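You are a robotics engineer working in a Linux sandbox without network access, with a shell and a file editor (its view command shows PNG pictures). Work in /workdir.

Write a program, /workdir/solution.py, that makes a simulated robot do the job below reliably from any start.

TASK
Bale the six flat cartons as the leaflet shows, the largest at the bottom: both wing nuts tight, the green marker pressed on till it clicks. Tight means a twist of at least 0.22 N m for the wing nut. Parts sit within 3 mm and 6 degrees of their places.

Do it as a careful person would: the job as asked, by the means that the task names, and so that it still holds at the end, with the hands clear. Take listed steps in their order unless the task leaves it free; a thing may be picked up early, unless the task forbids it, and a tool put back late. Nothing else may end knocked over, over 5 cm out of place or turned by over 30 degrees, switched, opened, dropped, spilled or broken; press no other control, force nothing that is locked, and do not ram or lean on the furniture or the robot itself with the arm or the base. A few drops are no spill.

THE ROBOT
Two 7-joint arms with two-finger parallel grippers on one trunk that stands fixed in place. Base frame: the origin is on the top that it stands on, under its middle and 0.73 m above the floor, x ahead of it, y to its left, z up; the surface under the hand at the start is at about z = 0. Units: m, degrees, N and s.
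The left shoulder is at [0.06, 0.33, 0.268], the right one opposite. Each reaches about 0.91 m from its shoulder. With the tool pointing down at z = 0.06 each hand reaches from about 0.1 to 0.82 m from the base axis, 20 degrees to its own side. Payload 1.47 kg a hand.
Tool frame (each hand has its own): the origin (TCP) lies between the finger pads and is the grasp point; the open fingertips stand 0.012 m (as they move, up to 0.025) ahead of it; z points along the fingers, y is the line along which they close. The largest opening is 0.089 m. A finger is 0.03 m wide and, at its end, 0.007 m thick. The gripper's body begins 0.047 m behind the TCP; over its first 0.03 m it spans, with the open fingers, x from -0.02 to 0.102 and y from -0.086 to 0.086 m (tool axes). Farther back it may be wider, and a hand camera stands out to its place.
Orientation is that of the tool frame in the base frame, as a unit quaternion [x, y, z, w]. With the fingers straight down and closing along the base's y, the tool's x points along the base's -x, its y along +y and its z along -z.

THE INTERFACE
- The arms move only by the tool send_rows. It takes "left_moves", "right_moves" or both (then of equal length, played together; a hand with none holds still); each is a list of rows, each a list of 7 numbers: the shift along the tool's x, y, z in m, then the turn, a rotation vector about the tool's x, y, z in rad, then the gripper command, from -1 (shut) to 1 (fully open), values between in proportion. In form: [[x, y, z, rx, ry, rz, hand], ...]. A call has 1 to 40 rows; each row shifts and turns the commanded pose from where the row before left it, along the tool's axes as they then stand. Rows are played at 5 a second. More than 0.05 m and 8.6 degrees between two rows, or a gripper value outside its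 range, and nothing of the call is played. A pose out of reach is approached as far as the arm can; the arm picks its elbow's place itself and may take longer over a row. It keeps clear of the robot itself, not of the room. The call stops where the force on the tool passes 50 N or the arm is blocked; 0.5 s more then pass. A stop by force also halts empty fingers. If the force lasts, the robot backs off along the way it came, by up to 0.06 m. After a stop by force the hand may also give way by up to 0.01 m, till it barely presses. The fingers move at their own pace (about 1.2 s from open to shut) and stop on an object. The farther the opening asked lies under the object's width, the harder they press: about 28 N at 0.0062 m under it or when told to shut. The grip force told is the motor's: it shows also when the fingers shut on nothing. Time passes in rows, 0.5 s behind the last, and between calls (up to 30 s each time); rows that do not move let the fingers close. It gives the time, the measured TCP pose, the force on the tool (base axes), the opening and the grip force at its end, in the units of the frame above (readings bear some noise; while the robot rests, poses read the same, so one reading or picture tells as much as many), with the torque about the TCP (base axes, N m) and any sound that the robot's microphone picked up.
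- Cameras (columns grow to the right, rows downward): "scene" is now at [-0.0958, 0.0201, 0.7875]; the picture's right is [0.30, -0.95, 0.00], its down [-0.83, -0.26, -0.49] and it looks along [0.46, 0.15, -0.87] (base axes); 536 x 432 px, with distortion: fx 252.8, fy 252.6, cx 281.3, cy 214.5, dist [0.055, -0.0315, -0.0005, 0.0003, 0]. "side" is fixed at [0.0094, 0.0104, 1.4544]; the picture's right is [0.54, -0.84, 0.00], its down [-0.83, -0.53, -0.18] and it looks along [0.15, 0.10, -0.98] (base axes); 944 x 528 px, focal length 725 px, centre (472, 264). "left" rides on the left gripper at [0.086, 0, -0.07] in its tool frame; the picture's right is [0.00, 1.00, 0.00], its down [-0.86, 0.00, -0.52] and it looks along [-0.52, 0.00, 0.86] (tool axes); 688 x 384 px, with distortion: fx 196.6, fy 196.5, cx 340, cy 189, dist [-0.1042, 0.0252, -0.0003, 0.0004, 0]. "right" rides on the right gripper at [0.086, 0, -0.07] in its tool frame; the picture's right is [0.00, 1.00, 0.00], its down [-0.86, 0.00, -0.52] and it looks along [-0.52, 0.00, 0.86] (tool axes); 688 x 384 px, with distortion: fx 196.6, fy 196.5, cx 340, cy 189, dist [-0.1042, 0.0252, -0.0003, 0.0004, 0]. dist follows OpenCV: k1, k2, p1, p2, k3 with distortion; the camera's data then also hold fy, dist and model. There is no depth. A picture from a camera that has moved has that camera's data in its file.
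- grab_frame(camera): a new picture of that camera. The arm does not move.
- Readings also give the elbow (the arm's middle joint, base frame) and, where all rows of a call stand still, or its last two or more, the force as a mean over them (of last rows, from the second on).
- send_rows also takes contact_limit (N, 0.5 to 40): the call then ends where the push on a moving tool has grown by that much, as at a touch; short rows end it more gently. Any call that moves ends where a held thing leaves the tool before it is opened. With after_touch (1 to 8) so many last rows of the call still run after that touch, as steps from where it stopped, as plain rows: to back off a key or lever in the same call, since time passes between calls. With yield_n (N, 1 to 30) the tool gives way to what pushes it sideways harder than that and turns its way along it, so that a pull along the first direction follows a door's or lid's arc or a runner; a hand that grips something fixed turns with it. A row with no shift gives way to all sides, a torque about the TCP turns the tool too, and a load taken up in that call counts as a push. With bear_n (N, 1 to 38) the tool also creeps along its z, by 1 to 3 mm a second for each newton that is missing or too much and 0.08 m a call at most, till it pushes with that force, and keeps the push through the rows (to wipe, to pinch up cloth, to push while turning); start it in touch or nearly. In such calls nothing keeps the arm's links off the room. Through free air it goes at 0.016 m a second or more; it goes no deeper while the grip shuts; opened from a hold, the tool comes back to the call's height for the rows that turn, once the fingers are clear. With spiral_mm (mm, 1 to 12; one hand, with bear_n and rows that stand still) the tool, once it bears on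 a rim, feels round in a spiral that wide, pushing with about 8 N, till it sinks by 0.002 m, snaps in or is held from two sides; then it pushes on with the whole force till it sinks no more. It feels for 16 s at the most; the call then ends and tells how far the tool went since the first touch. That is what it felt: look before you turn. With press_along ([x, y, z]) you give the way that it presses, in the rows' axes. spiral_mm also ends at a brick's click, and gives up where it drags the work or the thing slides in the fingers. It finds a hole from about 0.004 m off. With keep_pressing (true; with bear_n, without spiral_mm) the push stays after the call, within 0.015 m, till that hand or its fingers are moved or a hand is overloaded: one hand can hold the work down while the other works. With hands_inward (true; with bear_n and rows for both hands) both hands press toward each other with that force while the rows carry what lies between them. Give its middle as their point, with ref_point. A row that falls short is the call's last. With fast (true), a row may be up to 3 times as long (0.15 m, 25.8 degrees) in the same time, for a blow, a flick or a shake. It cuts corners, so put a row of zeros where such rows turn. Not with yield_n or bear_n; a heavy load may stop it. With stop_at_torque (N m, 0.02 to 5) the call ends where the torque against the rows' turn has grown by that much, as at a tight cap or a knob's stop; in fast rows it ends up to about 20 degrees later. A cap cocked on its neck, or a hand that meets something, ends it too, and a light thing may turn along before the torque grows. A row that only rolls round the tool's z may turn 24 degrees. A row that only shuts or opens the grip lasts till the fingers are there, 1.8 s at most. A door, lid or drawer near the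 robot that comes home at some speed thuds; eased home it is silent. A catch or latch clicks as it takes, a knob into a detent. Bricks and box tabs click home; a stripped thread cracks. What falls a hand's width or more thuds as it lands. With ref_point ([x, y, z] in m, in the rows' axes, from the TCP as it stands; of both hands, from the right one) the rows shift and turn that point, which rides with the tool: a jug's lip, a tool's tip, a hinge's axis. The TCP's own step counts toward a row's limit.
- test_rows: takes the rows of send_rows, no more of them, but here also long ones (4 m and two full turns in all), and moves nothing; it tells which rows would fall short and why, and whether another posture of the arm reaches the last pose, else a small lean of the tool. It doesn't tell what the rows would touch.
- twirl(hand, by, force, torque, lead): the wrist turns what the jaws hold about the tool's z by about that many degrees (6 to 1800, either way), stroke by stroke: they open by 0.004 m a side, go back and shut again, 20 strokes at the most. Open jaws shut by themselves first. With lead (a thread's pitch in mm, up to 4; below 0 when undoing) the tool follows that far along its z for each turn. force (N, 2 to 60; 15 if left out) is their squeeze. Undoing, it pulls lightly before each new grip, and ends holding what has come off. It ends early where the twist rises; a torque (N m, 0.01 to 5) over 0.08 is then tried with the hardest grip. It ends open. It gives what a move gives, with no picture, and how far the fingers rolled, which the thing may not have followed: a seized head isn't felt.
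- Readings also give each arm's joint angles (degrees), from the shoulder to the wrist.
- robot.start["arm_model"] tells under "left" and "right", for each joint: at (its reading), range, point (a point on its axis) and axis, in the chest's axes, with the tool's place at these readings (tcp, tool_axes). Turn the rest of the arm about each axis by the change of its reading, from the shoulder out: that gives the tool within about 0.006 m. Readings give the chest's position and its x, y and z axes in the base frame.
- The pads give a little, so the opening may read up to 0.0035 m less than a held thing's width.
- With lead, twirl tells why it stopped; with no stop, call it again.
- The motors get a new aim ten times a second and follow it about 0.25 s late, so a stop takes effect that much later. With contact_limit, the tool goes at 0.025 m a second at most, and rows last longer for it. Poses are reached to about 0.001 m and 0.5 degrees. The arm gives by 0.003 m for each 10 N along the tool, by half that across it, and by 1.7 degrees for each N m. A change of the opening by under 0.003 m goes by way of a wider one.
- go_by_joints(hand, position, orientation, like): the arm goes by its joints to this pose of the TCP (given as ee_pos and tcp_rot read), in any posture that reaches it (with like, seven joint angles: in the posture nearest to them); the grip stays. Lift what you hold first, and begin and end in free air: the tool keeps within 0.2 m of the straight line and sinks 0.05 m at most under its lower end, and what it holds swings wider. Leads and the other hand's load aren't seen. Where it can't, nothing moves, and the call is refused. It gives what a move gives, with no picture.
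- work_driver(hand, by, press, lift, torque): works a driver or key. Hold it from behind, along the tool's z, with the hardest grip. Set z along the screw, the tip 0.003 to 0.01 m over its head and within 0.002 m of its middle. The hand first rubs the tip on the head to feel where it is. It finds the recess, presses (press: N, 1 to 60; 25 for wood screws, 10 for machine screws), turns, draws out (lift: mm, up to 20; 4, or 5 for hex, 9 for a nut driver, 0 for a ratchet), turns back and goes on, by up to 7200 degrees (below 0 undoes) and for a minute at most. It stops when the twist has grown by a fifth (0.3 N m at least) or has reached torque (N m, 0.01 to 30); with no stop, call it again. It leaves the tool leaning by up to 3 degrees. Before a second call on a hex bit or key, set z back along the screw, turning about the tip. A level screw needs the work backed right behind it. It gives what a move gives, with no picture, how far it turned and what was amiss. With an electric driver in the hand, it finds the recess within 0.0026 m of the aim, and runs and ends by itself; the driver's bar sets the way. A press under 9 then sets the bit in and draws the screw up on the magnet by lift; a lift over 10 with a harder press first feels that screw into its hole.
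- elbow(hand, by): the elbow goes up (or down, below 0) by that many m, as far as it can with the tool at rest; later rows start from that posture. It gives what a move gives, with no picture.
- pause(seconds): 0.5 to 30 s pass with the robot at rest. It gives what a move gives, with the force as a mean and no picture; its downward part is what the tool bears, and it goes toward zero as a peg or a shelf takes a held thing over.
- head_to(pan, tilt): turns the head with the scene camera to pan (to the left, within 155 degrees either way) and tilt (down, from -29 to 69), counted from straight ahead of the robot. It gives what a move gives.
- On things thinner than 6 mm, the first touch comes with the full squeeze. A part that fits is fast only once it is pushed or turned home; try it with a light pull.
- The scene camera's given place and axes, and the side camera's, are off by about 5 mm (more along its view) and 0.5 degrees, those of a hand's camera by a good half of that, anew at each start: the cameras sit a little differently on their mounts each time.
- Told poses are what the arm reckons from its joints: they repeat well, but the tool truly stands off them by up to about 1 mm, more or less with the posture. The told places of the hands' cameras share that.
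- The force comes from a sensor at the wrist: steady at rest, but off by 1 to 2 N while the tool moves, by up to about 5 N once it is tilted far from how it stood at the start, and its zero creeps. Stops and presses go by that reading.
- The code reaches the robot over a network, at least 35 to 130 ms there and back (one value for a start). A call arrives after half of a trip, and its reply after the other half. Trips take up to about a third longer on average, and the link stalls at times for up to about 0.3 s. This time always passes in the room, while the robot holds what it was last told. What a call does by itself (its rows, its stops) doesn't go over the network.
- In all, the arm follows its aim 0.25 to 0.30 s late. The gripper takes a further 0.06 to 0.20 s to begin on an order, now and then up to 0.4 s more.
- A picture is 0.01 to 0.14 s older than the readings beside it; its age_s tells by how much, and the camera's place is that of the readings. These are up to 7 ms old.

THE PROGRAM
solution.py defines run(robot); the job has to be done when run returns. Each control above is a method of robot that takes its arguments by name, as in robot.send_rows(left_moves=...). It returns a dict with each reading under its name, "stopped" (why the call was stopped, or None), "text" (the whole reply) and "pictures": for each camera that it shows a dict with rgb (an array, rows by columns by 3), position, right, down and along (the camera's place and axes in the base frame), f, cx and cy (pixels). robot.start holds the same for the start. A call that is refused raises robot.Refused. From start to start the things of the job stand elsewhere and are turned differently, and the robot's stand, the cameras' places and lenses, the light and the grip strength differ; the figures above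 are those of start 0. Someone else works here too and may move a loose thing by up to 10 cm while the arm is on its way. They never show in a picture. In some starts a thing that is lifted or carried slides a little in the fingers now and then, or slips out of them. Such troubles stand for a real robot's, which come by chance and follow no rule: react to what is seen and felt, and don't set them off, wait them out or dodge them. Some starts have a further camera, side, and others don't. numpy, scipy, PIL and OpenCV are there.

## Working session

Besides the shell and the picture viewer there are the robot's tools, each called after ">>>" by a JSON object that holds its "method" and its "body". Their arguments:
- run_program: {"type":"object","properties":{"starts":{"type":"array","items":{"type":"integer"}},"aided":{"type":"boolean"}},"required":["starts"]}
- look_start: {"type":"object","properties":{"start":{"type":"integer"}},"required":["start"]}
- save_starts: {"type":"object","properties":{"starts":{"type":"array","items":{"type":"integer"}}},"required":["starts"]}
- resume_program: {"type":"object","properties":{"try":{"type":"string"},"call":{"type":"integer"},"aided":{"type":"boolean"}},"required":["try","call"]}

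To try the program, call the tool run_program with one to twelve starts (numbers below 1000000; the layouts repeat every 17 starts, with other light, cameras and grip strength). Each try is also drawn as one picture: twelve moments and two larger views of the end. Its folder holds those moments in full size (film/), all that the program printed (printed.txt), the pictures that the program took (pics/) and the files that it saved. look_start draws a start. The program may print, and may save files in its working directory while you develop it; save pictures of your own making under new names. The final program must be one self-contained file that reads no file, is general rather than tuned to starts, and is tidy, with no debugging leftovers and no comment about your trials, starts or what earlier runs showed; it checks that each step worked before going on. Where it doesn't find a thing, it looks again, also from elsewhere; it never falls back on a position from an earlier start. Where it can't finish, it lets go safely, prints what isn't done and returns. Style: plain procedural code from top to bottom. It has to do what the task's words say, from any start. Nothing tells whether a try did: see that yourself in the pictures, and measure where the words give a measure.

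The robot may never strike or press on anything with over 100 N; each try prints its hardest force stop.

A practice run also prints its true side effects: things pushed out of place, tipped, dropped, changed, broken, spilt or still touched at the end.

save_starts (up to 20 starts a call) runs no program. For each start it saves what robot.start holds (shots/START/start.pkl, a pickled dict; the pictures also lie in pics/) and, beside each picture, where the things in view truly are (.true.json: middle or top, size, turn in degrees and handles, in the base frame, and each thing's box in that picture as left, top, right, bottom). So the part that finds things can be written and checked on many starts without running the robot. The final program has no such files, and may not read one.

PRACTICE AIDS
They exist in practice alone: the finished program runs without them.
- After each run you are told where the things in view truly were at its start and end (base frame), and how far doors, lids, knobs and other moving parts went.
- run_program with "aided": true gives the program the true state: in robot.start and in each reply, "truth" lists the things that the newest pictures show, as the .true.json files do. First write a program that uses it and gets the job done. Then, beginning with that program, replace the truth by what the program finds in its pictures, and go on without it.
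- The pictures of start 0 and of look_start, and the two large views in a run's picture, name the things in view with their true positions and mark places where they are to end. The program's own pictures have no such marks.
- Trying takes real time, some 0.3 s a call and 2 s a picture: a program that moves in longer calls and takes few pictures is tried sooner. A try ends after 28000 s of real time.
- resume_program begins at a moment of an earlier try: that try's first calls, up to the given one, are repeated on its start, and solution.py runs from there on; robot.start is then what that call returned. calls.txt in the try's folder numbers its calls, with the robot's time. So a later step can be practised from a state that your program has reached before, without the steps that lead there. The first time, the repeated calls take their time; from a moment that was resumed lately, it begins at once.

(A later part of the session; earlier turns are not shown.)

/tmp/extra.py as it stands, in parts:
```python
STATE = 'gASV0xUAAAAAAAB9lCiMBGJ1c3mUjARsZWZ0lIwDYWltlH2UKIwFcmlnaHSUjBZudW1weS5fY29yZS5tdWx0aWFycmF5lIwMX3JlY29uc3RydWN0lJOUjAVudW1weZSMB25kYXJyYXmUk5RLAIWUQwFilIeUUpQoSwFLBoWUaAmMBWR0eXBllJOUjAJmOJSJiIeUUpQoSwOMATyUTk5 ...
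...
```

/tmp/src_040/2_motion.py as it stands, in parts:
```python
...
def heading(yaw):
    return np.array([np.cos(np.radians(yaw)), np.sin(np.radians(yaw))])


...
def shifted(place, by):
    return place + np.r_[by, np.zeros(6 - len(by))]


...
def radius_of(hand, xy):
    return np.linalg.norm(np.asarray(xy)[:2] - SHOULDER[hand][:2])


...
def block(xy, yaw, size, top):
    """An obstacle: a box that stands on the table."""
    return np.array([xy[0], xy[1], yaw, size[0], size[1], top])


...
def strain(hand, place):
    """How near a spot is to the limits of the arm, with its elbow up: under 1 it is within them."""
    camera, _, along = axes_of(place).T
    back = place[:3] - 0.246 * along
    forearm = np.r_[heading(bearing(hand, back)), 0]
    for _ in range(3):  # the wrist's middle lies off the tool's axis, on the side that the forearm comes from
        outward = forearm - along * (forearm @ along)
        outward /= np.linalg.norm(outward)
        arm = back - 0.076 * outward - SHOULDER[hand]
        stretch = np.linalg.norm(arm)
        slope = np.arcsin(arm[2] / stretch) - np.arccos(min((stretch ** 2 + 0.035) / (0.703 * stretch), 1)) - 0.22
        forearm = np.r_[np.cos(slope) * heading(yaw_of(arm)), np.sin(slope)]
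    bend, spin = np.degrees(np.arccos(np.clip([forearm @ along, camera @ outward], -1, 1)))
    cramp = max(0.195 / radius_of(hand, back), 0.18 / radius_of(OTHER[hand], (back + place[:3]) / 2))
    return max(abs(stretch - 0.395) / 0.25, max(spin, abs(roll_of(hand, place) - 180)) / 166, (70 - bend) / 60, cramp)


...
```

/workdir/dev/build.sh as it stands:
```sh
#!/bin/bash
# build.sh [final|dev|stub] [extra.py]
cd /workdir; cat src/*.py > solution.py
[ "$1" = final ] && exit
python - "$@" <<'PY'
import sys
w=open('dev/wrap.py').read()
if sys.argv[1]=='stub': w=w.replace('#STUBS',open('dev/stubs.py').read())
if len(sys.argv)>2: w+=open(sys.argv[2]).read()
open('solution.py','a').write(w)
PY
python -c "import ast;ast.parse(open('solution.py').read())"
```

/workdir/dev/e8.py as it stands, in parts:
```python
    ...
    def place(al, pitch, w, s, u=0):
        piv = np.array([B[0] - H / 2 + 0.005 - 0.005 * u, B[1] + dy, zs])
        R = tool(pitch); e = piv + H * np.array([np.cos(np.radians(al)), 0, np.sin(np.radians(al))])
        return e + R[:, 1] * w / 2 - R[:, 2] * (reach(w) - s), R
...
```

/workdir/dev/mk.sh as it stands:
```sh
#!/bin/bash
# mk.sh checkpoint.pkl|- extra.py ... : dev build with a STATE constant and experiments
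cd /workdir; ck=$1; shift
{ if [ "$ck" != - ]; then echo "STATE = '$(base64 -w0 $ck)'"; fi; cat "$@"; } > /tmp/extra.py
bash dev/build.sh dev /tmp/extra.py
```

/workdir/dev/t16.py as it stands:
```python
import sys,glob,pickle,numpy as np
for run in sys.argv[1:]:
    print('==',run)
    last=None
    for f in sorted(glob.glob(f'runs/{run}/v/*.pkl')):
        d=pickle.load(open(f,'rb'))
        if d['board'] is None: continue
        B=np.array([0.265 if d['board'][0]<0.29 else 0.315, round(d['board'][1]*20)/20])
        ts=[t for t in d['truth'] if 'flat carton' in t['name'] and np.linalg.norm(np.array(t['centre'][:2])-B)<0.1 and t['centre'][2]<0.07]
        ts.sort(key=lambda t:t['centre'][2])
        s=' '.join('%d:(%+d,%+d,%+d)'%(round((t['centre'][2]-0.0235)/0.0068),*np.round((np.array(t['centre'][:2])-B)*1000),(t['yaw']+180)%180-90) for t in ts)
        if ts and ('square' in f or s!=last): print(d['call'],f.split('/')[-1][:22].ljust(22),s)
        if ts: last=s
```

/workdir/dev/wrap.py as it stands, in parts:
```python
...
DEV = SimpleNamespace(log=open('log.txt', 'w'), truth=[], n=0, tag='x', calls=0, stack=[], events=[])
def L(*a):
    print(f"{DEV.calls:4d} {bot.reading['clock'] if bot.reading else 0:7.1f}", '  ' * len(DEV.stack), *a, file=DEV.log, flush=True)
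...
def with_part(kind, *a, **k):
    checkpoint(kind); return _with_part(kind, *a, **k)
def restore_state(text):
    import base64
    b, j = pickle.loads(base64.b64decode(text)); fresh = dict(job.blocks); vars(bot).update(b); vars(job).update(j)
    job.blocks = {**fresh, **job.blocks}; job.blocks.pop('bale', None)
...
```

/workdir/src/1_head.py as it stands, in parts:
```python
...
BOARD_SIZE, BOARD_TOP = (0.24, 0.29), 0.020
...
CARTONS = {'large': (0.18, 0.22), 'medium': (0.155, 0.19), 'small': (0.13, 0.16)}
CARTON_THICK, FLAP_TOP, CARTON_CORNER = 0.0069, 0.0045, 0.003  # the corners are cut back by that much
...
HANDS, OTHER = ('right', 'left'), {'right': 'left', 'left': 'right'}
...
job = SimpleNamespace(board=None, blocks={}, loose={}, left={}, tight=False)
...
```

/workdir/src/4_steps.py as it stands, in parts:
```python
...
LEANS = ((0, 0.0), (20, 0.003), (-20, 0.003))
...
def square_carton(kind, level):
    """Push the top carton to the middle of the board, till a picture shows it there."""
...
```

```bash
cd /workdir && python - <<'E'
import re
p='src/2_motion.py'; s=open(p).read()
s=s.replace("""    cramp = max(0.195 / radius_of(hand, back), 0.18 / radius_of(OTHER[hand], (back + place[:3]) / 2))
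""","""    foot = np.interp(place[2], (0.06, 0.12), (0.195, 0.182))  # the room that the arm's own foot takes
    cramp = max(foot / radius_of(hand, back), 0.18 / radius_of(OTHER[hand], (back + place[:3]) / 2))
""")
open(p,'w').write(s)
E
grep -h "stock small\|chose left" runs/040_start54/log.txt | head -30 | cut -c1-200; (python dev/dry.py 3 6 14 16 4 0 1 2 5 > /tmp/d1.txt &  python dev/dry.py 7 8 9 10 11 12 13 15 > /tmp/d2.txt; wait); cat /tmp/d1.txt /tmp/d2.txt | cut -c1-150
```

```text
  72   127.0    stock small [array([0.2658, 0.3578, 0.    ]), array([0.2658, 0.425 , 0.    ])] [array([0.8, 1.8, 0. ]), array([0.8, 1. , 0. ])]
 116   220.0        chose left [  0.218   -0.1587   0.06   210.       0.       0.    ] 0.032 room 0.0135 strain 0.77
 124   231.3        chose left [  0.3672   0.2105   0.1023 225.      -0.0702  -0.0404] 0.016 room 0.0133 strain 0.59
 137   251.0        chose left [ 0.1695 -0.1592  0.06    0.      0.      0.    ] 0.032 room 0.0135 strain 0.89
 145   263.7        chose left [  0.3672   0.0905   0.1018 135.       0.0002  -0.0859] 0.016 room 0.0128 strain 0.51
 158   283.7        chose left [  0.265   0.516   0.187 179.9     0.      0.   ] 0.024 room 0.1333 strain 0.70
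 173   313.1      chose left [  0.2293   0.1461   0.21   179.9934   0.       0.    ] 0.0888 room 0.1073 strain 0.78
 204   368.5        chose left [  0.2653   0.4508   0.187  178.8      0.       0.    ] 0.024 room 0.1021 strain 0.82
 219   397.1      chose left [  0.2293   0.1461   0.21   179.9934   0.       0.    ] 0.0888 room 0.1073 strain 0.78
 249   454.6        chose left [  0.2653   0.4908   0.162  179.8      0.       0.    ] 0.024 room 0.1183 strain 0.75
 264   482.7      chose left [  0.2293   0.1461   0.21   179.9934   0.       0.    ] 0.0888 room 0.1073 strain 0.78
 287   532.4        chose left [ 0.2202  0.2451  0.0608 -0.0066 20.      0.    ] 0 room 0.0152 strain 0.97
 293   544.4      chose left [  0.2293   0.1461   0.21   179.9934   0.       0.    ] 0.0888 room 0.1073 strain 0.78
 298   550.2        chose left [  0.3018   0.3903   0.162  179.6      0.       0.    ] 0.024 room 0.1047 strain 0.78
 302   553.7        chose left [  0.2581   0.3892   0.162  180.2      0.       0.    ] 0.024 room 0.0932 strain 0.94
 306   557.1        chose left [  0.2654   0.3892   0.162  180.2      0.       0.    ] 0.024 room 0.1004 strain 0.91
 321   585.8      chose left [  0.2293   0.1461   0.21   179.9934   0.       0.    ] 0.0888 room 0.1073 strain 0.78
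 351   637.2        chose left [  0.2658   0.425    0.137  180.       0.       0.    ] 0.024 room 0.1008 strain 0.86
 366   665.4      chose left [  0.2293   0.1461   0.21   179.9934   0.       0.    ] 0.0888 room 0.1073 strain 0.78
 371   670.8        chose left [  0.2658   0.3578   0.137  180.       0.       0.    ] 0.024 room 0.0630 strain 0.94
 386   698.5      chose left [  0.2293   0.1461   0.21   179.9934   0.       0.    ] 0.0888 room 0.1073 strain 0.78
 391   704.2        chose left [  0.3102   0.237    0.0808 179.9934   0.       0.    ] 0 room 0.0260 strain 0.80
 397   711.5        chose left [  0.2202   0.2301   0.0815 179.9934 -20.       0.    ] 0 room 0.0260 strain 0.90
 403   719.5      chose left [  0.2293   0.1461   0.21   179.9934   0.       0.    ] 0.0888 room 0.1073 strain 0.78
 408   726.4        chose left [ 0.3367  0.1505  0.0808 89.9934  0.      0.    ] 0 room 0.0365 strain 0.59
 414   734.8        chose left [   0.3102    0.0658    0.0808 -180.0066    0.        0.    ] 0 room 0.0260 strain 0.58
 420   742.3        chose left [   0.2202    0.0659    0.0808 -180.0066    0.        0.    ] 0 room 0.0260 strain 0.63
 426   750.3      chose left [  0.2293   0.1461   0.21   179.9934   0.       0.    ] 0.0888 room 0.1073 strain 0.78
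 431   757.1        chose left [ 0.3358  0.1505  0.0808 89.9934  0.      0.    ] 0 room 0.0365 strain 0.59
 437   765.7        chose left [  0.3102   0.237    0.0808 179.9934   0.       0.    ] 0 room 0.0260 strain 0.80
The bale is done.
3 ok [3349]
     set_post/take right [  0.219  -0.111   0.063 225.      0.    -20.   ] room 0.0065 strain 0.55
     set_post/fit right [  0.163   0.21    0.105 135.      0.    -20.   ] room 0.0130 strain 0.90
     square_carton/push_edge left [ 0.361  0.15   0.046 90.     0.     0.   ] room 0.0020 strain 0.71
     square_carton/push_edge left [  0.31    0.266   0.046 180.      0.      0.   ] room 0.0020 strain 0.86
     square_carton/push_edge right [ 0.22   0.26   0.047  0.    20.     0.   ] room 0.0018 strain 0.97
     square_carton/push_edge right [  0.169   0.15    0.046 270.      0.      0.   ] room 0.0020 strain 0.90
     square_carton/push_edge right [   0.31     0.033    0.046 -180.       0.       0.   ] room 0.0020 strain 0.65
     square_carton/push_edge right [0.22  0.033 0.046 0.    0.    0.   ] room 0.0020 strain 0.69
     square_carton/push_edge right [ 0.22   0.26   0.054  0.    20.     0.   ] room 0.0057 strain 0.97
     square_carton/push_edge right [ 0.22   0.245  0.061  0.    20.     0.   ] room 0.0152 strain 0.93
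     square_carton/push_edge left [  0.22    0.245   0.068 180.    -20.      0.   ] room 0.0188 strain 0.96
     lay_carton/take left [  0.251   0.356   0.137 180.      0.      0.   ] room 0.0619 strain 0.94
     set_bar/take right [  0.289  -0.036   0.028 177.      0.      0.   ] room 0.0042 strain 0.75
     set_nut/take right [  0.334  -0.148   0.028 -42.      0.      0.   ] room 0.0038 strain 0.79
     set_nut/take right [  0.343  -0.248   0.028 162.      0.      0.   ] room 0.0038 strain 0.81
The bale is done.
6 ok [3306]
     set_post/take right [  0.269   0.039   0.063 225.      0.    -20.   ] room 0.0065 strain 0.51
     set_post/fit right [  0.213   0.36    0.105 150.      0.    -20.   ] room 0.0130 strain 0.95
     set_post/take right [  0.269  -0.009   0.063 180.      0.    -20.   ] room 0.0128 strain 0.45
     set_post/fit right [  0.213   0.24    0.105 120.      0.    -20.   ] room 0.0130 strain 0.84
     square_carton/push_edge left [ 0.412  0.3    0.046 90.     0.     0.   ] room 0.0020 strain 0.71
     square_carton/push_edge left [  0.36    0.416   0.046 180.      0.      0.   ] room 0.0020 strain 0.73
     square_carton/push_edge left [0.27  0.416 0.046 0.    0.    0.   ] room 0.0020 strain 0.97
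     square_carton/push_edge left [  0.225   0.3     0.047 270.    -20.      0.   ] room 0.0018 strain 0.92
     square_carton/push_edge left [   0.36     0.183    0.046 -180.       0.       0.   ] room 0.0020 strain 0.72
     square_carton/push_edge right [0.27  0.183 0.046 0.    0.    0.   ] room 0.0020 strain 0.70
     square_carton/push_edge left [0.27  0.416 0.053 0.    0.    0.   ] room 0.0089 strain 0.96
     square_carton/push_edge left [0.27  0.402 0.06  0.    0.    0.   ] room 0.0131 strain 0.98
     square_carton/push_edge left [0.27  0.402 0.067 0.    0.    0.   ] room 0.0178 strain 0.97
     square_carton/push_edge left [  0.27    0.387   0.074 180.      0.      0.   ] room 0.0210 strain 0.98
     square_carton/push_edge left [  0.27    0.387   0.081 180.      0.      0.   ] room 0.0260 strain 0.97
     set_nut/take left [  0.397   0.027   0.028 130.      0.      0.   ] room 0.0038 strain 0.66
     set_nut/take left [  0.332  -0.031   0.028 138.      0.      0.   ] room 0.0038 strain 0.66
The bale is done.
14 ok [3395]
     square_carton/push_edge left [ 0.412  0.1    0.046 90.     0.     0.   ] room 0.0020 strain 0.65
     square_carton/push_edge left [  0.36    0.216   0.046 180.      0.      0.   ] room 0.0020 strain 0.73
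     square_carton/push_edge right [0.27  0.216 0.046 0.    0.    0.   ] room 0.0020 strain 0.78
     square_carton/push_edge right [  0.218   0.1     0.046 270.      0.      0.   ] room 0.0020 strain 0.67
     square_carton/push_edge right [   0.36    -0.017    0.046 -180.       0.       0.   ] room 0.0020 strain 0.65
     square_carton/push_edge right [ 0.27  -0.017  0.046  0.     0.     0.   ] room 0.0020 strain 0.76
     set_bar/take right [ 0.31  -0.082  0.028  2.     0.     0.   ] room 0.0027 strain 0.83
     set_nut/take right [  0.373  -0.272   0.028 171.      0.      0.   ] room 0.0038 strain 0.80
     set_nut/take right [  0.442  -0.169   0.028 185.      0.      0.   ] room 0.0038 strain 0.71
The bale is done.
16 ok [3344]
     square_carton/push_edge left [ 0.412  0.1    0.046 90.     0.     0.   ] room 0.0020 strain 0.65
     square_carton/push_edge left [  0.36    0.216   0.046 180.      0.      0.   ] room 0.0020 strain 0.73
     square_carton/push_edge right [0.27  0.216 0.046 0.    0.    0.   ] room 0.0020 strain 0.78
     square_carton/push_edge right [  0.218   0.1     0.046 270.      0.      0.   ] room 0.0020 strain 0.67
     square_carton/push_edge right [   0.36    -0.017    0.046 -180.       0.       0.   ] room 0.0020 strain 0.65
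     square_carton/push_edge right [ 0.27  -0.017  0.046  0.     0.     0.   ] room 0.0020 strain 0.76
     set_bar/take right [  0.276  -0.083   0.028 165.      0.      0.   ] room 0.0020 strain 0.79
     set_nut/take right [  0.367  -0.298   0.028 189.      0.      0.   ] room 0.0038 strain 0.80
     set_nut/take right [  0.315  -0.253   0.028 -78.      0.      0.   ] room 0.0038 strain 0.82
The bale is done.
4 ok [3362]
     square_carton/push_edge left [ 0.412  0.15   0.046 90.     0.     0.   ] room 0.0020 strain 0.68
     square_carton/push_edge left [  0.36    0.266   0.046 180.      0.      0.   ] room 0.0020 strain 0.73
     square_carton/push_edge right [0.27  0.266 0.046 0.    0.    0.   ] room 0.0020 strain 0.84
     square_carton/push_edge right [  0.218   0.15    0.046 270.      0.      0.   ] room 0.0020 strain 0.79
     square_carton/push_edge right [   0.36     0.033    0.046 -180.       0.       0.   ] room 0.0020 strain 0.61
     square_carton/push_edge right [0.27  0.033 0.046 0.    0.    0.   ] room 0.0020 strain 0.73
     set_bar/take right [  0.395  -0.031   0.028 175.      0.      0.   ] room 0.0011 strain 0.67
     set_nut/take right [  0.379  -0.1     0.028 246.      0.      0.   ] room 0.0038 strain 0.73
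     set_nut/take right [  0.159  -0.205   0.031 188.      0.    -20.   ] room 0.0031 strain 0.95
     set_nut/fit right [  0.315   0.27    0.156 146.975   0.    -20.   ] room 0.0132 strain 0.74
The bale is done.
0 ok [3349]
     square_carton/push_edge left [ 0.412  0.15   0.046 90.     0.     0.   ] room 0.0020 strain 0.68
     square_carton/push_edge left [  0.36    0.266   0.046 180.      0.      0.   ] room 0.0020 strain 0.73
     square_carton/push_edge right [0.27  0.266 0.046 0.    0.    0.   ] room 0.0020 strain 0.84
     square_carton/push_edge right [  0.218   0.15    0.046 270.      0.      0.   ] room 0.0020 strain 0.79
     square_carton/push_edge right [   0.36     0.033    0.046 -180.       0.       0.   ] room 0.0020 strain 0.61
     square_carton/push_edge right [0.27  0.033 0.046 0.    0.    0.   ] room 0.0020 strain 0.73
     set_bar/take right [  0.259  -0.04    0.028 185.      0.      0.   ] room 0.0042 strain 0.77
     set_nut/take right [   0.431   -0.255    0.028 -156.       0.       0.   ] room 0.0038 strain 0.75
     set_nut/take right [   0.348   -0.128    0.028 -134.       0.       0.   ] room 0.0038 strain 0.77
The bale is done.
1 ok [3423]
     square_carton/push_edge left [ 0.412  0.1    0.046 90.     0.     0.   ] room 0.0020 strain 0.65
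     square_carton/push_edge left [  0.36    0.216   0.046 180.      0.      0.   ] room 0.0020 strain 0.73
     square_carton/push_edge right [0.27  0.216 0.046 0.    0.    0.   ] room 0.0020 strain 0.78
     square_carton/push_edge right [  0.218   0.1     0.046 270.      0.      0.   ] room 0.0020 strain 0.67
     square_carton/push_edge right [   0.36    -0.017    0.046 -180.       0.       0.   ] room 0.0020 strain 0.65
     square_carton/push_edge right [ 0.27  -0.017  0.046  0.     0.     0.   ] room 0.0020 strain 0.76
     set_nut/take left [ 0.296 -0.263  0.028 95.     0.     0.   ] room 0.0038 strain 0.73
     set_nut/take left [ 0.209 -0.278  0.031 50.     0.    20.   ] room 0.0031 strain 0.92
     set_nut/fit left [  0.315   0.22    0.156 236.666   0.     20.   ] room 0.0134 strain 0.66
The bale is done.
2 ok [3420]
     square_carton/push_edge left [ 0.412  0.1    0.046 90.     0.     0.   ] room 0.0020 strain 0.65
     square_carton/push_edge left [  0.36    0.216   0.046 180.      0.      0.   ] room 0.0020 strain 0.73
     square_carton/push_edge right [0.27  0.216 0.046 0.    0.    0.   ] room 0.0020 strain 0.78
     square_carton/push_edge right [  0.218   0.1     0.046 270.      0.      0.   ] room 0.0020 strain 0.67
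     square_carton/push_edge right [   0.36    -0.017    0.046 -180.       0.       0.   ] room 0.0020 strain 0.65
     square_carton/push_edge right [ 0.27  -0.017  0.046  0.     0.     0.   ] room 0.0020 strain 0.76
     set_bar/take right [  0.247  -0.095   0.028 182.      0.      0.   ] room 0.0042 strain 0.81
     set_nut/take right [  0.44   -0.128   0.028 -78.      0.      0.   ] room 0.0038 strain 0.69
     set_nut/take right [ 0.38  -0.279  0.028 95.     0.     0.   ] room 0.0038 strain 0.79
     set_marker/take right [  0.645  -0.139   0.032  90.      0.    -20.   ] room 0.0046 strain 0.65
     set_marker/fit right [  0.315   0.1     0.146 165.      0.    -20.   ] room 0.0154 strain 0.47
The bale is done.
5 ok [3429]
     square_carton/push_edge left [ 0.412  0.1    0.046 90.     0.     0.   ] room 0.0020 strain 0.65
     square_carton/push_edge left [  0.36    0.216   0.046 180.      0.      0.   ] room 0.0020 strain 0.73
     square_carton/push_edge right [0.27  0.216 0.046 0.    0.    0.   ] room 0.0020 strain 0.78
     square_carton/push_edge right [  0.218   0.1     0.046 270.      0.      0.   ] room 0.0020 strain 0.67
     square_carton/push_edge right [   0.36    -0.017    0.046 -180.       0.       0.   ] room 0.0020 strain 0.65
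     square_carton/push_edge right [ 0.27  -0.017  0.046  0.     0.     0.   ] room 0.0020 strain 0.76
     set_nut/take left [ 0.406 -0.131  0.028 52.     0.     0.   ] room 0.0038 strain 0.46
     set_nut/take left [ 0.327 -0.135  0.028 53.     0.     0.   ] room 0.0038 strain 0.54
The bale is done.
7 ok [3502]
     square_carton/push_edge left [ 0.412  0.1    0.046 90.     0.     0.   ] room 0.0020 strain 0.65
     square_carton/push_edge left [  0.36    0.216   0.046 180.      0.      0.   ] room 0.0020 strain 0.73
     square_carton/push_edge right [0.27  0.216 0.046 0.    0.    0.   ] room 0.0020 strain 0.78
     square_carton/push_edge right [  0.218   0.1     0.046 270.      0.      0.   ] room 0.0020 strain 0.67
     square_carton/push_edge right [   0.36    -0.017    0.046 -180.       0.       0.   ] room 0.0020 strain 0.65
     square_carton/push_edge right [ 0.27  -0.017  0.046  0.     0.     0.   ] room 0.0020 strain 0.76
     set_bar/take right [  0.36   -0.094   0.028 180.      0.      0.   ] room 0.0042 strain 0.75
     set_nut/take right [  0.41   -0.159   0.028 -71.      0.      0.   ] room 0.0038 strain 0.74
     set_nut/take left [  0.546  -0.088   0.031  32.      0.    -20.   ] room 0.0031 strain 0.65
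     set_nut/fit left [  0.315   0.22    0.156  86.666   0.    -20.   ] room 0.0134 strain 0.57
The bale is done.
8 ok [3438]
     square_carton/push_edge left [ 0.412  0.1    0.046 90.     0.     0.   ] room 0.0020 strain 0.65
     square_carton/push_edge left [  0.36    0.216   0.046 180.      0.      0.   ] room 0.0020 strain 0.73
     square_carton/push_edge right [0.27  0.216 0.046 0.    0.    0.   ] room 0.0020 strain 0.78
     square_carton/push_edge right [  0.218   0.1     0.046 270.      0.      0.   ] room 0.0020 strain 0.67
     square_carton/push_edge right [   0.36    -0.017    0.046 -180.       0.       0.   ] room 0.0020 strain 0.65
     square_carton/push_edge right [ 0.27  -0.017  0.046  0.     0.     0.   ] room 0.0020 strain 0.76
     set_bar/take left [ 0.294 -0.096  0.028  6.     0.     0.   ] room 0.0042 strain 0.68
     set_nut/take right [  0.494  -0.192   0.028 119.      0.      0.   ] room 0.0038 strain 0.66
     set_nut/take right [   0.321   -0.259    0.028 -135.       0.       0.   ] room 0.0038 strain 0.81
The bale is done.
9 ok [3366]
     square_carton/push_edge left [ 0.412  0.1    0.046 90.     0.     0.   ] room 0.0020 strain 0.65
     square_carton/push_edge left [  0.36    0.216   0.046 180.      0.      0.   ] room 0.0020 strain 0.73
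     square_carton/push_edge right [0.27  0.216 0.046 0.    0.    0.   ] room 0.0020 strain 0.78
     square_carton/push_edge right [  0.218   0.1     0.046 270.      0.      0.   ] room 0.0020 strain 0.67
     square_carton/push_edge right [   0.36    -0.017    0.046 -180.       0.       0.   ] room 0.0020 strain 0.65
     square_carton/push_edge right [ 0.27  -0.017  0.046  0.     0.     0.   ] room 0.0020 strain 0.76
     set_bar/take right [  0.377  -0.089   0.028 179.      0.      0.   ] room 0.0042 strain 0.73
     set_nut/take right [  0.459  -0.147   0.028 100.      0.      0.   ] room 0.0038 strain 0.68
     set_nut/take right [   0.482   -0.273    0.028 -135.       0.       0.   ] room 0.0038 strain 0.70
     set_marker/take right [  0.605  -0.121   0.032 120.      0.    -20.   ] room 0.0046 strain 0.56
     set_marker/fit right [  0.315   0.1     0.146 165.      0.    -20.   ] room 0.0154 strain 0.47
The bale is done.
10 ok [3430]
     square_carton/push_edge left [ 0.412  0.1    0.046 90.     0.     0.   ] room 0.0020 strain 0.65
     square_carton/push_edge left [  0.36    0.216   0.046 180.      0.      0.   ] room 0.0020 strain 0.73
     square_carton/push_edge right [0.27  0.216 0.046 0.    0.    0.   ] room 0.0020 strain 0.78
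     square_carton/push_edge right [  0.218   0.1     0.046 270.      0.      0.   ] room 0.0020 strain 0.67
     square_carton/push_edge right [   0.36    -0.017    0.046 -180.       0.       0.   ] room 0.0020 strain 0.65
     square_carton/push_edge right [ 0.27  -0.017  0.046  0.     0.     0.   ] room 0.0020 strain 0.76
     set_bar/take right [   0.282   -0.096    0.028 -179.       0.       0.   ] room 0.0042 strain 0.79
     set_nut/take left [ 0.268 -0.284  0.028 92.     0.     0.   ] room 0.0038 strain 0.84
     set_nut/take left [  0.511  -0.129   0.031  59.      0.    -20.   ] room 0.0031 strain 0.82
     set_nut/fit left [  0.315   0.22    0.156  86.666   0.    -20.   ] room 0.0134 strain 0.57
The bale is done.
11 ok [3296]
     set_post/take left [  0.221  -0.259   0.063 210.      0.    -20.   ] room 0.0128 strain 0.83
     set_post/fit left [  0.417  -0.01    0.105  90.      0.    -20.   ] room 0.0130 strain 0.40
     square_carton/push_edge left [ 0.412  0.05   0.046 90.     0.     0.   ] room 0.0020 strain 0.62
     square_carton/push_edge left [  0.36    0.166   0.046 180.      0.      0.   ] room 0.0020 strain 0.72
     square_carton/push_edge right [0.27  0.166 0.046 0.    0.    0.   ] room 0.0020 strain 0.71
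     square_carton/push_edge right [  0.218   0.05    0.046 270.      0.      0.   ] room 0.0020 strain 0.67
     square_carton/push_edge right [   0.36    -0.067    0.046 -180.       0.       0.   ] room 0.0020 strain 0.68
     square_carton/push_edge right [ 0.27  -0.067  0.046  0.     0.     0.   ] room 0.0020 strain 0.79
     set_bar/take right [   0.368   -0.361    0.028 -176.       0.       0.   ] room 0.0042 strain 0.80
     set_nut/take left [ 0.405 -0.157  0.028 60.     0.     0.   ] room 0.0038 strain 0.53
     set_nut/take left [ 0.344 -0.17   0.028 92.     0.     0.   ] room 0.0038 strain 0.55
The bale is done.
12 ok [3347]
     set_post/take right [  0.269  -0.061   0.063 225.      0.    -20.   ] room 0.0065 strain 0.46
     set_post/fit right [  0.213   0.26    0.105 150.      0.    -20.   ] room 0.0130 strain 0.86
     square_carton/push_edge left [ 0.412  0.2    0.046 90.     0.     0.   ] room 0.0020 strain 0.69
     square_carton/push_edge left [  0.36    0.317   0.046 180.      0.      0.   ] room 0.0020 strain 0.73
     square_carton/push_edge right [0.27  0.317 0.046 0.    0.    0.   ] room 0.0020 strain 0.92
     square_carton/push_edge right [  0.218   0.2     0.046 270.      0.      0.   ] room 0.0020 strain 0.95
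     square_carton/push_edge right [   0.36     0.083    0.046 -180.       0.       0.   ] room 0.0020 strain 0.56
     square_carton/push_edge right [0.27  0.083 0.046 0.    0.    0.   ] room 0.0020 strain 0.71
     square_carton/push_edge right [  0.218   0.2     0.053 270.      0.      0.   ] room 0.0089 strain 0.95
     set_nut/take right [  0.404  -0.077   0.028 172.      0.      0.   ] room 0.0038 strain 0.70
     set_nut/take right [  0.302  -0.18    0.028 207.      0.      0.   ] room 0.0038 strain 0.81
     set_nut/fit right [  0.315   0.32    0.153 358.58    0.      0.   ] room 0.0134 strain 0.96
The bale is done.
13 ok [3373]
     set_post/take right [  0.269  -0.061   0.063 225.      0.    -20.   ] room 0.0065 strain 0.46
     set_post/fit right [  0.213   0.26    0.105 150.      0.    -20.   ] room 0.0130 strain 0.86
     square_carton/push_edge left [ 0.412  0.2    0.046 90.     0.     0.   ] room 0.0020 strain 0.69
     square_carton/push_edge left [  0.36    0.317   0.046 180.      0.      0.   ] room 0.0020 strain 0.73
     square_carton/push_edge right [0.27  0.317 0.046 0.    0.    0.   ] room 0.0020 strain 0.92
     square_carton/push_edge right [  0.218   0.2     0.046 270.      0.      0.   ] room 0.0020 strain 0.95
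     square_carton/push_edge right [   0.36     0.083    0.046 -180.       0.       0.   ] room 0.0020 strain 0.56
     square_carton/push_edge right [0.27  0.083 0.046 0.    0.    0.   ] room 0.0020 strain 0.71
     square_carton/push_edge right [  0.218   0.2     0.053 270.      0.      0.   ] room 0.0089 strain 0.95
     set_bar/take right [0.344 0.015 0.028 5.    0.    0.   ] room 0.0040 strain 0.81
     set_nut/take right [  0.445  -0.057   0.028 181.      0.      0.   ] room 0.0038 strain 0.64
     set_nut/take right [  0.349  -0.158   0.028 151.      0.      0.   ] room 0.0038 strain 0.79
     set_nut/fit right [  0.315   0.32    0.153 358.58    0.      0.   ] room 0.0135 strain 0.96
The bale is done.
15 ok [3332]
     set_post/take right [  0.269   0.039   0.063 225.      0.    -20.   ] room 0.0065 strain 0.51
     set_post/fit right [  0.213   0.36    0.105 150.      0.    -20.   ] room 0.0130 strain 0.95
     set_post/take right [  0.269  -0.009   0.063 180.      0.    -20.   ] room 0.0128 strain 0.45
     set_post/fit right [  0.213   0.24    0.105 120.      0.    -20.   ] room 0.0130 strain 0.84
     square_carton/push_edge left [ 0.412  0.3    0.046 90.     0.     0.   ] room 0.0020 strain 0.71
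     square_carton/push_edge left [  0.36    0.416   0.046 180.      0.      0.   ] room 0.0020 strain 0.73
     square_carton/push_edge left [0.27  0.416 0.046 0.    0.    0.   ] room 0.0020 strain 0.97
     square_carton/push_edge left [  0.225   0.3     0.047 270.    -20.      0.   ] room 0.0018 strain 0.92
     square_carton/push_edge left [   0.36     0.183    0.046 -180.       0.       0.   ] room 0.0020 strain 0.72
     square_carton/push_edge right [0.27  0.183 0.046 0.    0.    0.   ] room 0.0020 strain 0.70
     square_carton/push_edge left [0.27  0.416 0.053 0.    0.    0.   ] room 0.0089 strain 0.96
     square_carton/push_edge left [0.27  0.402 0.06  0.    0.    0.   ] room 0.0131 strain 0.98
     square_carton/push_edge left [0.27  0.402 0.067 0.    0.    0.   ] room 0.0178 strain 0.97
     square_carton/push_edge left [  0.27    0.387   0.074 180.      0.      0.   ] room 0.0210 strain 0.98
     square_carton/push_edge left [  0.27    0.387   0.081 180.      0.      0.   ] room 0.0260 strain 0.97
     set_bar/take left [  0.329   0.096   0.028 174.      0.      0.   ] room 0.0042 strain 0.77
     set_nut/take left [ 0.337 -0.036  0.028 84.     0.     0.   ] room 0.0038 strain 0.65
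     set_nut/take left [ 0.482  0.063  0.028 73.     0.     0.   ] room 0.0030 strain 0.60
```

```bash
cd /workdir && cat > dev/x10.py <<'E'
FAULTS = iter([(5, 0.005, None), (-6, 0.003, 0.004), (0, 0.010, 0), (6, 0, 0), (0, 0, 0.007), (-6, 0.006, -0.006)])
_taking = taking_options
def taking_options(kind, index, place):
    th, dz, dx = DEV.fault
    short, long = CARTONS[kind]
    if dx is None: dx = -(short - 0.001) * np.tan(np.radians(th))
    out = []
    for o in _taking(kind, index, place):
        g = shifted(o.spots[1], [*(-dx * heading(o.spots[1][3])), dz, 0, 0, th])
        out.append(o._replace(spots=[shifted(g, [0, 0, 0.07]), g]))
    return out
def bale():
    global LEANS
    restore_state(STATE)
    for count, kind in enumerate(['large', 'large', 'medium', 'medium', 'small', 'small']):
        level = BOARD_TOP + count * CARTON_THICK
        DEV.fault = next(FAULTS); LEANS = ((DEV.fault[0], 0),); L('fault', DEV.fault)
        with_part(kind, lay_carton, kind, level)
        job.blocks['pile'].append(block(job.board, job.board[2], CARTONS[kind], level + CARTON_THICK))
        square_carton(kind, level)
E
bash dev/mk.sh runs/040_start49/ck/0157_large.pkl dev/x10.py
```

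```text
(no output)
```

>>> {"method": "resume_program", "body": {"try": "040_start49", "call": 157, "aided": true}}

```text
start 49: the program ran to its end; ended at 857 s after 331 calls; force stops 0; side effects: none; picture: runs/042_start49/film.png
truly, at the start (base frame, m): guide post middle [0.221, 0.039, 0.043], turned 90.0 degrees; guide post middle [0.269, 0.039, 0.043], turned 90.0 degrees; guide post middle [0.221, -0.009, 0.043], turned 90.0 degrees; guide post middle [0.269, -0.009, 0.043], turned 90.0 degrees; large flat carton middle [0.315, 0.672, 0.098], turned 0.0 degrees; large flat carton middle [0.315, 0.604, 0.098], turned 0.0 degrees; medium flat carton middle [0.315, 0.642, 0.086], turned 0.0 degrees; medium flat carton middle [0.315, 0.54, 0.086], turned 0.0 degrees; small flat carton middle [0.315, 0.574, 0.073], turned 0.0 degrees; small flat carton middle [0.315, 0.506, 0.073], turned 0.0 degrees; press bar middle [0.297, 0.099, 0.014], turned -6.0 degrees; wing nut middle [0.337, -0.036, 0.012], turned 66.0 degrees; wing nut middle [0.482, 0.063, 0.012], turned 91.0 degrees; bale marker middle [0.605, -0.004, 0.009], turned -135.0 degrees; leaflet middle [0.619, 0.279, 0.133], turned -91.0 degrees; green return box lid flap middle [0.33, -0.225, 0.002], turned to -0.0 degrees (shut 90.0, open 0.0)
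truly, at the end (base frame, m): guide post middle [0.416, 0.24, 0.043], turned -44.0 degrees; guide post middle [0.214, 0.36, 0.043], turned 34.0 degrees; guide post middle [0.416, 0.36, 0.043], turned -121.0 degrees; guide post middle [0.214, 0.24, 0.043], turned 34.0 degrees; large flat carton middle [0.314, 0.3, 0.024], turned -90.0 degrees; large flat carton middle [0.315, 0.301, 0.031], turned -90.0 degrees; medium flat carton middle [0.314, 0.3, 0.037], turned -90.0 degrees; medium flat carton middle [0.314, 0.3, 0.044], turned -90.0 degrees; small flat carton middle [0.314, 0.3, 0.051], turned -90.0 degrees; small flat carton middle [0.314, 0.299, 0.058], turned -90.0 degrees; press bar middle [0.297, 0.099, 0.014], turned -6.0 degrees; wing nut middle [0.337, -0.036, 0.012], turned 66.0 degrees; wing nut middle [0.482, 0.063, 0.012], turned 91.0 degrees; bale marker middle [0.605, -0.004, 0.009], turned -135.0 degrees; green return box left front ear middle [0.219, -0.569, 0.002], turned to -0.0 degrees (shut 90.0, open 0.0); green return box left side middle [0.219, -0.482, 0.002], turned to -0.0 degrees (shut 90.0, open 0.0)
truly, parts that move: green return box lid flap turns from 90 (shut) to 0 (open) degrees: -0 at the start, -0 to -0 on the way, -0 at the end; green return box left front ear turns from 90 (shut) to 0 (open) degrees: -0 at the start, -0 to -0 on the way, -0 at the end; green return box left side turns from 90 (shut) to 0 (open) degrees: -0 at the start, -0 to -0 on the way, -0 at the end
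The bale is done.
calls 331 cpu 9 events []
```

```bash
cd /workdir && grep -E "fault|< land|> take_anew|< slid_aside|aside|< off_centre|TEST|SHORT|! " runs/042_start49/log.txt | sed -E 's/ +/ /g' | cut -c1-150 | grep -v "> slid" ; python dev/t16.py 042_start49 | cut -c1-150
```

```text
 0 276.9 fault (5, 0.005, None)
 11 300.2 < land 0.015672983643728322
 11 300.2 > take_anew left large 0.02 89.94331426310433
 14 308.6 < land 0.01367513242729124
 19 313.4 look 2 slid_aside_left
 19 313.4 truth ([0.359, 0.293, 0.11], -90.0, 90) aside 0.0066
 19 313.4 < slid_aside 0.006500000000000059
 24 318.0 look 3 slid_aside_left
 24 318.0 truth ([0.359, 0.293, 0.11], -90.0, 90) aside 0.0009
 24 318.0 < slid_aside 0.0010000000000000538
 27 329.6 < land -0.00038523879954544096
 29 330.7 look 4 slid_aside_left
 29 330.7 truth ([0.284, 0.3, 0.091], -90.0, 50) aside 0.0006
 29 330.7 < slid_aside 0.0010000000000000538
 37 344.5 < off_centre [-0.0035 -0.0003 0.0006]
 48 361.3 < off_centre [-0.0009 -0.0004 0.0005]
 48 361.3 fault (-6, 0.003, 0.004)
 64 389.2 < land 0.010203127699918674
 64 389.2 > take_anew left large 0.0269 89.94331426310433
 67 398.4 < land 0.011275132427291225
 72 403.5 look 9 slid_aside_left
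 72 403.5 truth ([0.359, 0.305, 0.117], -90.0, 90) aside -0.0046
 72 403.5 < slid_aside -0.003999999999999951
 77 408.1 look 10 slid_aside_left
 77 408.1 truth ([0.359, 0.305, 0.118], -90.0, 90) aside -0.0011
 77 408.1 < slid_aside 5.2909066017292616e-17
 80 420.0 < land -0.0003453571222055056
 82 421.1 look 11 slid_aside_left
 82 421.1 truth ([0.284, 0.301, 0.098], -90.0, 50) aside -0.0011
 82 421.1 < slid_aside 5.2909066017292616e-17
 90 435.7 < off_centre [-0.004 0.0001 0.0004]
 101 452.0 < off_centre [-0.0014 0.0008 0.0008]
 112 468.4 < off_centre [0.0003 0.0005 0.0013]
 112 468.4 fault (0, 0.01, 0)
 124 493.4 < land 0.011241971202872956
 124 493.4 > take_anew left medium 0.0338 89.94331426310433
 127 502.7 < land 0.010575132427291247
 132 507.6 look 16 slid_aside_left
 132 507.6 truth ([0.359, 0.301, 0.112], -90.0, 90) aside -0.0007
 132 507.6 < slid_aside -0.0004999999999999475
 135 518.9 < land 0.0009571815420805327
 137 519.9 look 17 slid_aside_left
 137 519.9 truth ([0.299, 0.3, 0.096], -90.0, 50) aside 0.0000
 137 519.9 < slid_aside 5.2909066017292616e-17
 145 533.6 < off_centre [-0.0033 0.0023 0.0015]
 168 573.4 < off_centre [-0.0005 -0.0001 -0.0003]
 168 573.4 fault (6, 0, 0)
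 180 597.8 < land 0.009177772077317964
 180 597.8 > take_anew left medium 0.0407 89.94331426310433
 183 607.2 < land 0.00937513242729124
 188 611.7 look 21 slid_aside_left
 188 611.7 truth ([0.36, 0.311, 0.118], -90.0, 90) aside -0.0108
 188 611.7 < slid_aside -0.008999999999999956
 193 616.6 look 22 slid_aside_left
 193 616.6 truth ([0.359, 0.31, 0.119], -90.0, 90) aside -0.0003
 193 616.6 < slid_aside -0.000999999999999948
 196 627.8 < land 0.00020378078555548395
 198 628.9 look 23 slid_aside_left
 198 628.9 truth ([0.299, 0.301, 0.103], -90.0, 50) aside -0.0011
 198 628.9 < slid_aside -0.000999999999999948
 206 642.2 < off_centre [-0.0039 0.0016 0.0015]
 229 681.6 < off_centre [-0.0001 0. 0.0001]
 229 681.6 fault (0, 0, 0.007)
 241 707.9 < land 0.0015061318126291994
 243 709.0 look 27 slid_aside_left
 243 709.0 truth ([0.304, 0.308, 0.1], -90.0, 50) aside -0.0076
 243 709.0 < slid_aside -0.005999999999999952
 243 709.0 > take_anew left small 0.0476 89.94331426310433
 246 720.1 < land 0.0011751324272912258
 251 724.9 look 28 slid_aside_left
 251 724.9 truth ([0.359, 0.307, 0.113], -90.0, 90) aside -0.0060
 251 724.9 < slid_aside -0.005499999999999952
 256 729.8 look 29 slid_aside_left
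 256 729.8 truth ([0.359, 0.307, 0.113], -90.0, 90) aside -0.0018
 256 729.8 < slid_aside -0.001999999999999949
 259 741.0 < land 0.00080442969337865
 261 742.1 look 30 slid_aside_left
 261 742.1 truth ([0.304, 0.302, 0.1], -90.0, 50) aside -0.0018
 261 742.1 < slid_aside -0.0014999999999999484
 269 755.2 < off_centre [-0.0014 0.0034 0.0034]
 292 786.3 < off_centre [ 0.0005 -0.0003 0.0004]
 292 786.3 fault (-6, 0.006, -0.006)
 304 809.3 < land 0.012338969543539477
 304 809.3 > take_anew left small 0.05450000000000001 89.94331426310433
 307 818.3 < land 0.012875132427291245
 312 823.3 look 34 slid_aside_left
 312 823.3 truth ([0.359, 0.291, 0.12], -90.0, 90) aside 0.0079
 312 823.3 < slid_aside 0.00850000000000006
 317 828.5 look 35 slid_aside_left
 317 828.5 truth ([0.359, 0.291, 0.12], -90.0, 90) aside 0.0005
 317 828.5 < slid_aside 0.0010000000000000538
 320 840.0 < land 0.0005450461859883826
 322 841.0 look 36 slid_aside_left
 322 841.0 truth ([0.303, 0.299, 0.107], -90.0, 50) aside 0.0006
 322 841.0 < slid_aside 0.0005000000000000534
 330 853.6 < off_centre [-0.0008 -0.0008 -0.0006]
== 042_start49
37 005_square_carton_larg 0:(-3,+1,+0)
48 006_square_carton_larg 0:(-1,+0,+0)
90 012_square_carton_larg 0:(-1,+0,+0) 1:(-4,+1,+0)
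101 013_square_carton_larg 0:(-1,+0,+0) 1:(-1,+1,+0)
112 014_square_carton_larg 0:(-1,+0,+0) 1:(+1,+1,+0)
145 018_square_carton_medi 0:(-1,+0,+0) 1:(+1,+1,+0) 2:(-3,+2,+0)
168 019_square_carton_medi 0:(-1,+0,+0) 1:(+1,+1,+0) 2:(+0,+0,+0)
188 021_slid_aside_left.pk 0:(-1,+0,+0) 1:(+1,+1,+0) 2:(+0,-1,+0)
206 024_square_carton_medi 0:(-1,+0,+0) 1:(+1,+1,+0) 2:(+0,-1,+0) 3:(-4,+2,+0)
229 025_square_carton_medi 0:(-1,+0,+0) 1:(+1,+1,+0) 2:(+0,-1,+0) 3:(+0,+0,+0)
243 027_slid_aside_left.pk 0:(-1,+0,+0) 1:(+1,+1,+0) 2:(-1,-1,+0) 3:(+0,+0,+0)
261 030_slid_aside_left.pk 0:(-1,+0,+0) 1:(+0,+1,+0) 2:(-1,-1,+0) 3:(+0,+0,+0)
269 031_square_carton_smal 0:(-1,+0,+0) 1:(+0,+1,+0) 2:(-1,-1,+0) 3:(+0,+0,+0) 4:(-2,+3,+0)
292 032_square_carton_smal 0:(-1,+0,+0) 1:(+0,+1,+0) 2:(-1,-1,+0) 3:(+0,+0,+0) 4:(+0,+0,+0)
312 034_slid_aside_left.pk 0:(-1,+0,+0) 1:(+0,+1,+0) 2:(-1,+0,+0) 3:(+0,+0,+0) 4:(+0,+0,+0)
322 036_slid_aside_left.pk 0:(-1,+0,+0) 1:(+0,+1,+0) 2:(-1,+0,+0) 3:(-1,+0,+0) 4:(-1,+0,+0)
330 037_square_carton_smal 0:(-1,+0,+0) 1:(+0,+1,+0) 2:(-1,+0,+0) 3:(-1,+0,+0) 4:(-1,+0,+0) 5:(-1,-1,+0)
```

```bash
cd /workdir && rm -rf old/src_042 && cp -r src old/src_042 && bash dev/build.sh dev
```

```text
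(no output)
```

>>> {"method": "run_program", "body": {"starts": [48,50], "aided": true}}

```text
start 48: the program ran to its end; ended at 1328 s after 733 calls; force stops 0; side effects: none; picture: runs/043_start48/film.png
truly, at the start (base frame, m): guide post middle [0.221, -0.161, 0.043], turned 90.0 degrees; guide post middle [0.269, -0.161, 0.043], turned 90.0 degrees; guide post middle [0.221, -0.209, 0.043], turned 90.0 degrees; guide post middle [0.269, -0.209, 0.043], turned 90.0 degrees; large flat carton middle [0.315, 0.472, 0.098], turned 0.0 degrees; large flat carton middle [0.315, 0.404, 0.098], turned 0.0 degrees; medium flat carton middle [0.315, 0.442, 0.086], turned 0.0 degrees; medium flat carton middle [0.315, 0.34, 0.086], turned 0.0 degrees; small flat carton middle [0.315, 0.374, 0.073], turned 0.0 degrees; small flat carton middle [0.315, 0.306, 0.073], turned 0.0 degrees; press bar middle [0.33, -0.081, 0.014], turned 2.0 degrees; wing nut middle [0.373, -0.272, 0.012], turned 171.0 degrees; wing nut middle [0.442, -0.169, 0.012], turned 5.0 degrees; bale marker middle [0.44, -0.224, 0.009], turned 84.0 degrees; leaflet middle [0.608, 0.09, 0.133], turned -90.0 degrees
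truly, at the end (base frame, m): guide post middle [0.417, 0.16, 0.043], turned 59.0 degrees; guide post middle [0.214, 0.161, 0.043], turned 11.0 degrees; guide post middle [0.417, 0.04, 0.043], turned 165.0 degrees; guide post middle [0.214, 0.04, 0.043], turned 41.0 degrees; large flat carton middle [0.314, 0.101, 0.024], turned -90.0 degrees; large flat carton middle [0.315, 0.1, 0.031], turned -90.0 degrees; medium flat carton middle [0.315, 0.1, 0.037], turned -90.0 degrees; medium flat carton middle [0.315, 0.099, 0.044], turned -90.0 degrees; small flat carton middle [0.314, 0.101, 0.051], turned -90.0 degrees; small flat carton middle [0.314, 0.101, 0.058], turned -89.0 degrees; press bar middle [0.36, -0.082, 0.014], turned 1.0 degrees; wing nut middle [0.373, -0.272, 0.012], turned 171.0 degrees; wing nut middle [0.442, -0.169, 0.012], turned 5.0 degrees; bale marker middle [0.44, -0.224, 0.009], turned 84.0 degrees; green return box left back ear middle [0.219, -0.594, 0.002], turned to 0.0 degrees (shut 90.0, open 0.0); green return box left lid wing middle [0.232, -0.503, 0.002], turned to 0.0 degrees (shut 90.0, open 0.0)
truly, parts that move: green return box left back ear turns from 90 (shut) to 0 (open) degrees: 0 at the start, 0 to 0 on the way, 0 at the end; green return box left lid wing turns from 90 (shut) to 0 (open) degrees: 0 at the start, 0 to 0 on the way, 0 at the end; green return box lid flap turns from 90 (shut) to 0 (open) degrees: -0 at the start, -0 to -0 on the way, -0 at the end; green return box lid turns from 90 (shut) to 0 (open) degrees: -0 at the start, -0 to -0 on the way, -0 at the end
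Trying again: the press bar could not be picked up.
Trying again: the fingers do not get down beside the press bar.
Trying again: the fingers do not get down beside the press bar.
Trying again: the fingers do not get down beside the press bar.
Trying again: the fingers do not get down beside the press bar.
Trying again: the fingers do not get down beside the press bar.
Trying again: the fingers do not get down beside the press bar.
Trying again: the fingers do not get down beside the press bar.
Trying again: the fingers do not get down beside the press bar.
Trying again: the fingers do not get down beside the press bar.
Stopped: the press bar could not be stood up again. Not done: fit 1 x press bar, fit 2 x wing nut, fit 1 x marker, tighten the nuts.
calls 733 cpu 86 events []

start 50: the program ran to its end; ended at 1508 s after 765 calls; force stops 0; side effects: none; picture: runs/043_start50/film.png
truly, at the start (base frame, m): guide post middle [0.221, -0.161, 0.043], turned 90.0 degrees; guide post middle [0.269, -0.161, 0.043], turned 90.0 degrees; guide post middle [0.221, -0.209, 0.043], turned 90.0 degrees; guide post middle [0.269, -0.209, 0.043], turned 90.0 degrees; large flat carton middle [0.315, 0.472, 0.098], turned 0.0 degrees; large flat carton middle [0.315, 0.404, 0.098], turned 0.0 degrees; medium flat carton middle [0.315, 0.442, 0.086], turned 0.0 degrees; medium flat carton middle [0.315, 0.34, 0.086], turned 0.0 degrees; small flat carton middle [0.315, 0.374, 0.073], turned 0.0 degrees; small flat carton middle [0.315, 0.306, 0.073], turned 0.0 degrees; press bar middle [0.245, -0.075, 0.014], turned -15.0 degrees; wing nut middle [0.315, -0.253, 0.012], turned -96.0 degrees; wing nut middle [0.367, -0.298, 0.012], turned 9.0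 degrees; bale marker middle [0.43, -0.103, 0.009], turned 83.0 degrees; leaflet middle [0.594, 0.18, 0.133], turned -83.0 degrees
truly, at the end (base frame, m): guide post middle [0.417, 0.16, 0.043], turned 45.0 degrees; guide post middle [0.214, 0.16, 0.043], turned 94.0 degrees; guide post middle [0.416, 0.04, 0.043], turned 165.0 degrees; guide post middle [0.214, 0.041, 0.043], turned -56.0 degrees; large flat carton middle [0.314, 0.102, 0.024], turned -90.0 degrees; large flat carton middle [0.314, 0.102, 0.03], turned -90.0 degrees; medium flat carton middle [0.314, 0.101, 0.037], turned -90.0 degrees; medium flat carton middle [0.315, 0.101, 0.044], turned -91.0 degrees; small flat carton middle [0.313, 0.101, 0.051], turned -90.0 degrees; small flat carton middle [0.315, 0.1, 0.058], turned -90.0 degrees; press bar middle [0.315, 0.1, 0.076], turned 90.0 degrees; wing nut middle [0.315, 0.219, 0.089], turned -152.0 degrees; wing nut middle [0.315, -0.019, 0.089], turned -19.0 degrees; bale marker middle [0.315, 0.1, 0.087], turned 128.0 degrees; green return box left back ear middle [0.22, -0.594, 0.002], turned to 0.0 degrees (shut 90.0, open 0.0); green return box left lid wing middle [0.232, -0.503, 0.002], turned to 0.0 degrees (shut 90.0, open 0.0)
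truly, parts that move: green return box left back ear turns from 90 (shut) to 0 (open) degrees: 0 at the start, 0 to 0 on the way, 0 at the end; green return box left lid wing turns from 90 (shut) to 0 (open) degrees: 0 at the start, 0 to 0 on the way, 0 at the end; green return box lid flap turns from 90 (shut) to 0 (open) degrees: -0 at the start, -0 to -0 on the way, -0 at the end; green return box lid turns from 90 (shut) to 0 (open) degrees: -0 at the start, -0 to -0 on the way, -0 at the end
The bale is done.
calls 765 cpu 47 events [(311, 'slid_aside err', 'medium', np.float64(-0.002), np.float64(0.012)), (324, 'slid_aside err', 'medium', np.float64(-0.0022), np.float64(0.012)), (383, 'slid_aside err', 'medium', np.float64(-0.0025), np.float64(0.012)), (396, 'slid_aside err', 'medium', np.float64(-0.0018), np.float64(0.0115)), (762, 'set_marker:/fit:rightmarker', ' it sank and bears again, or i', 'heard: snap')]
```

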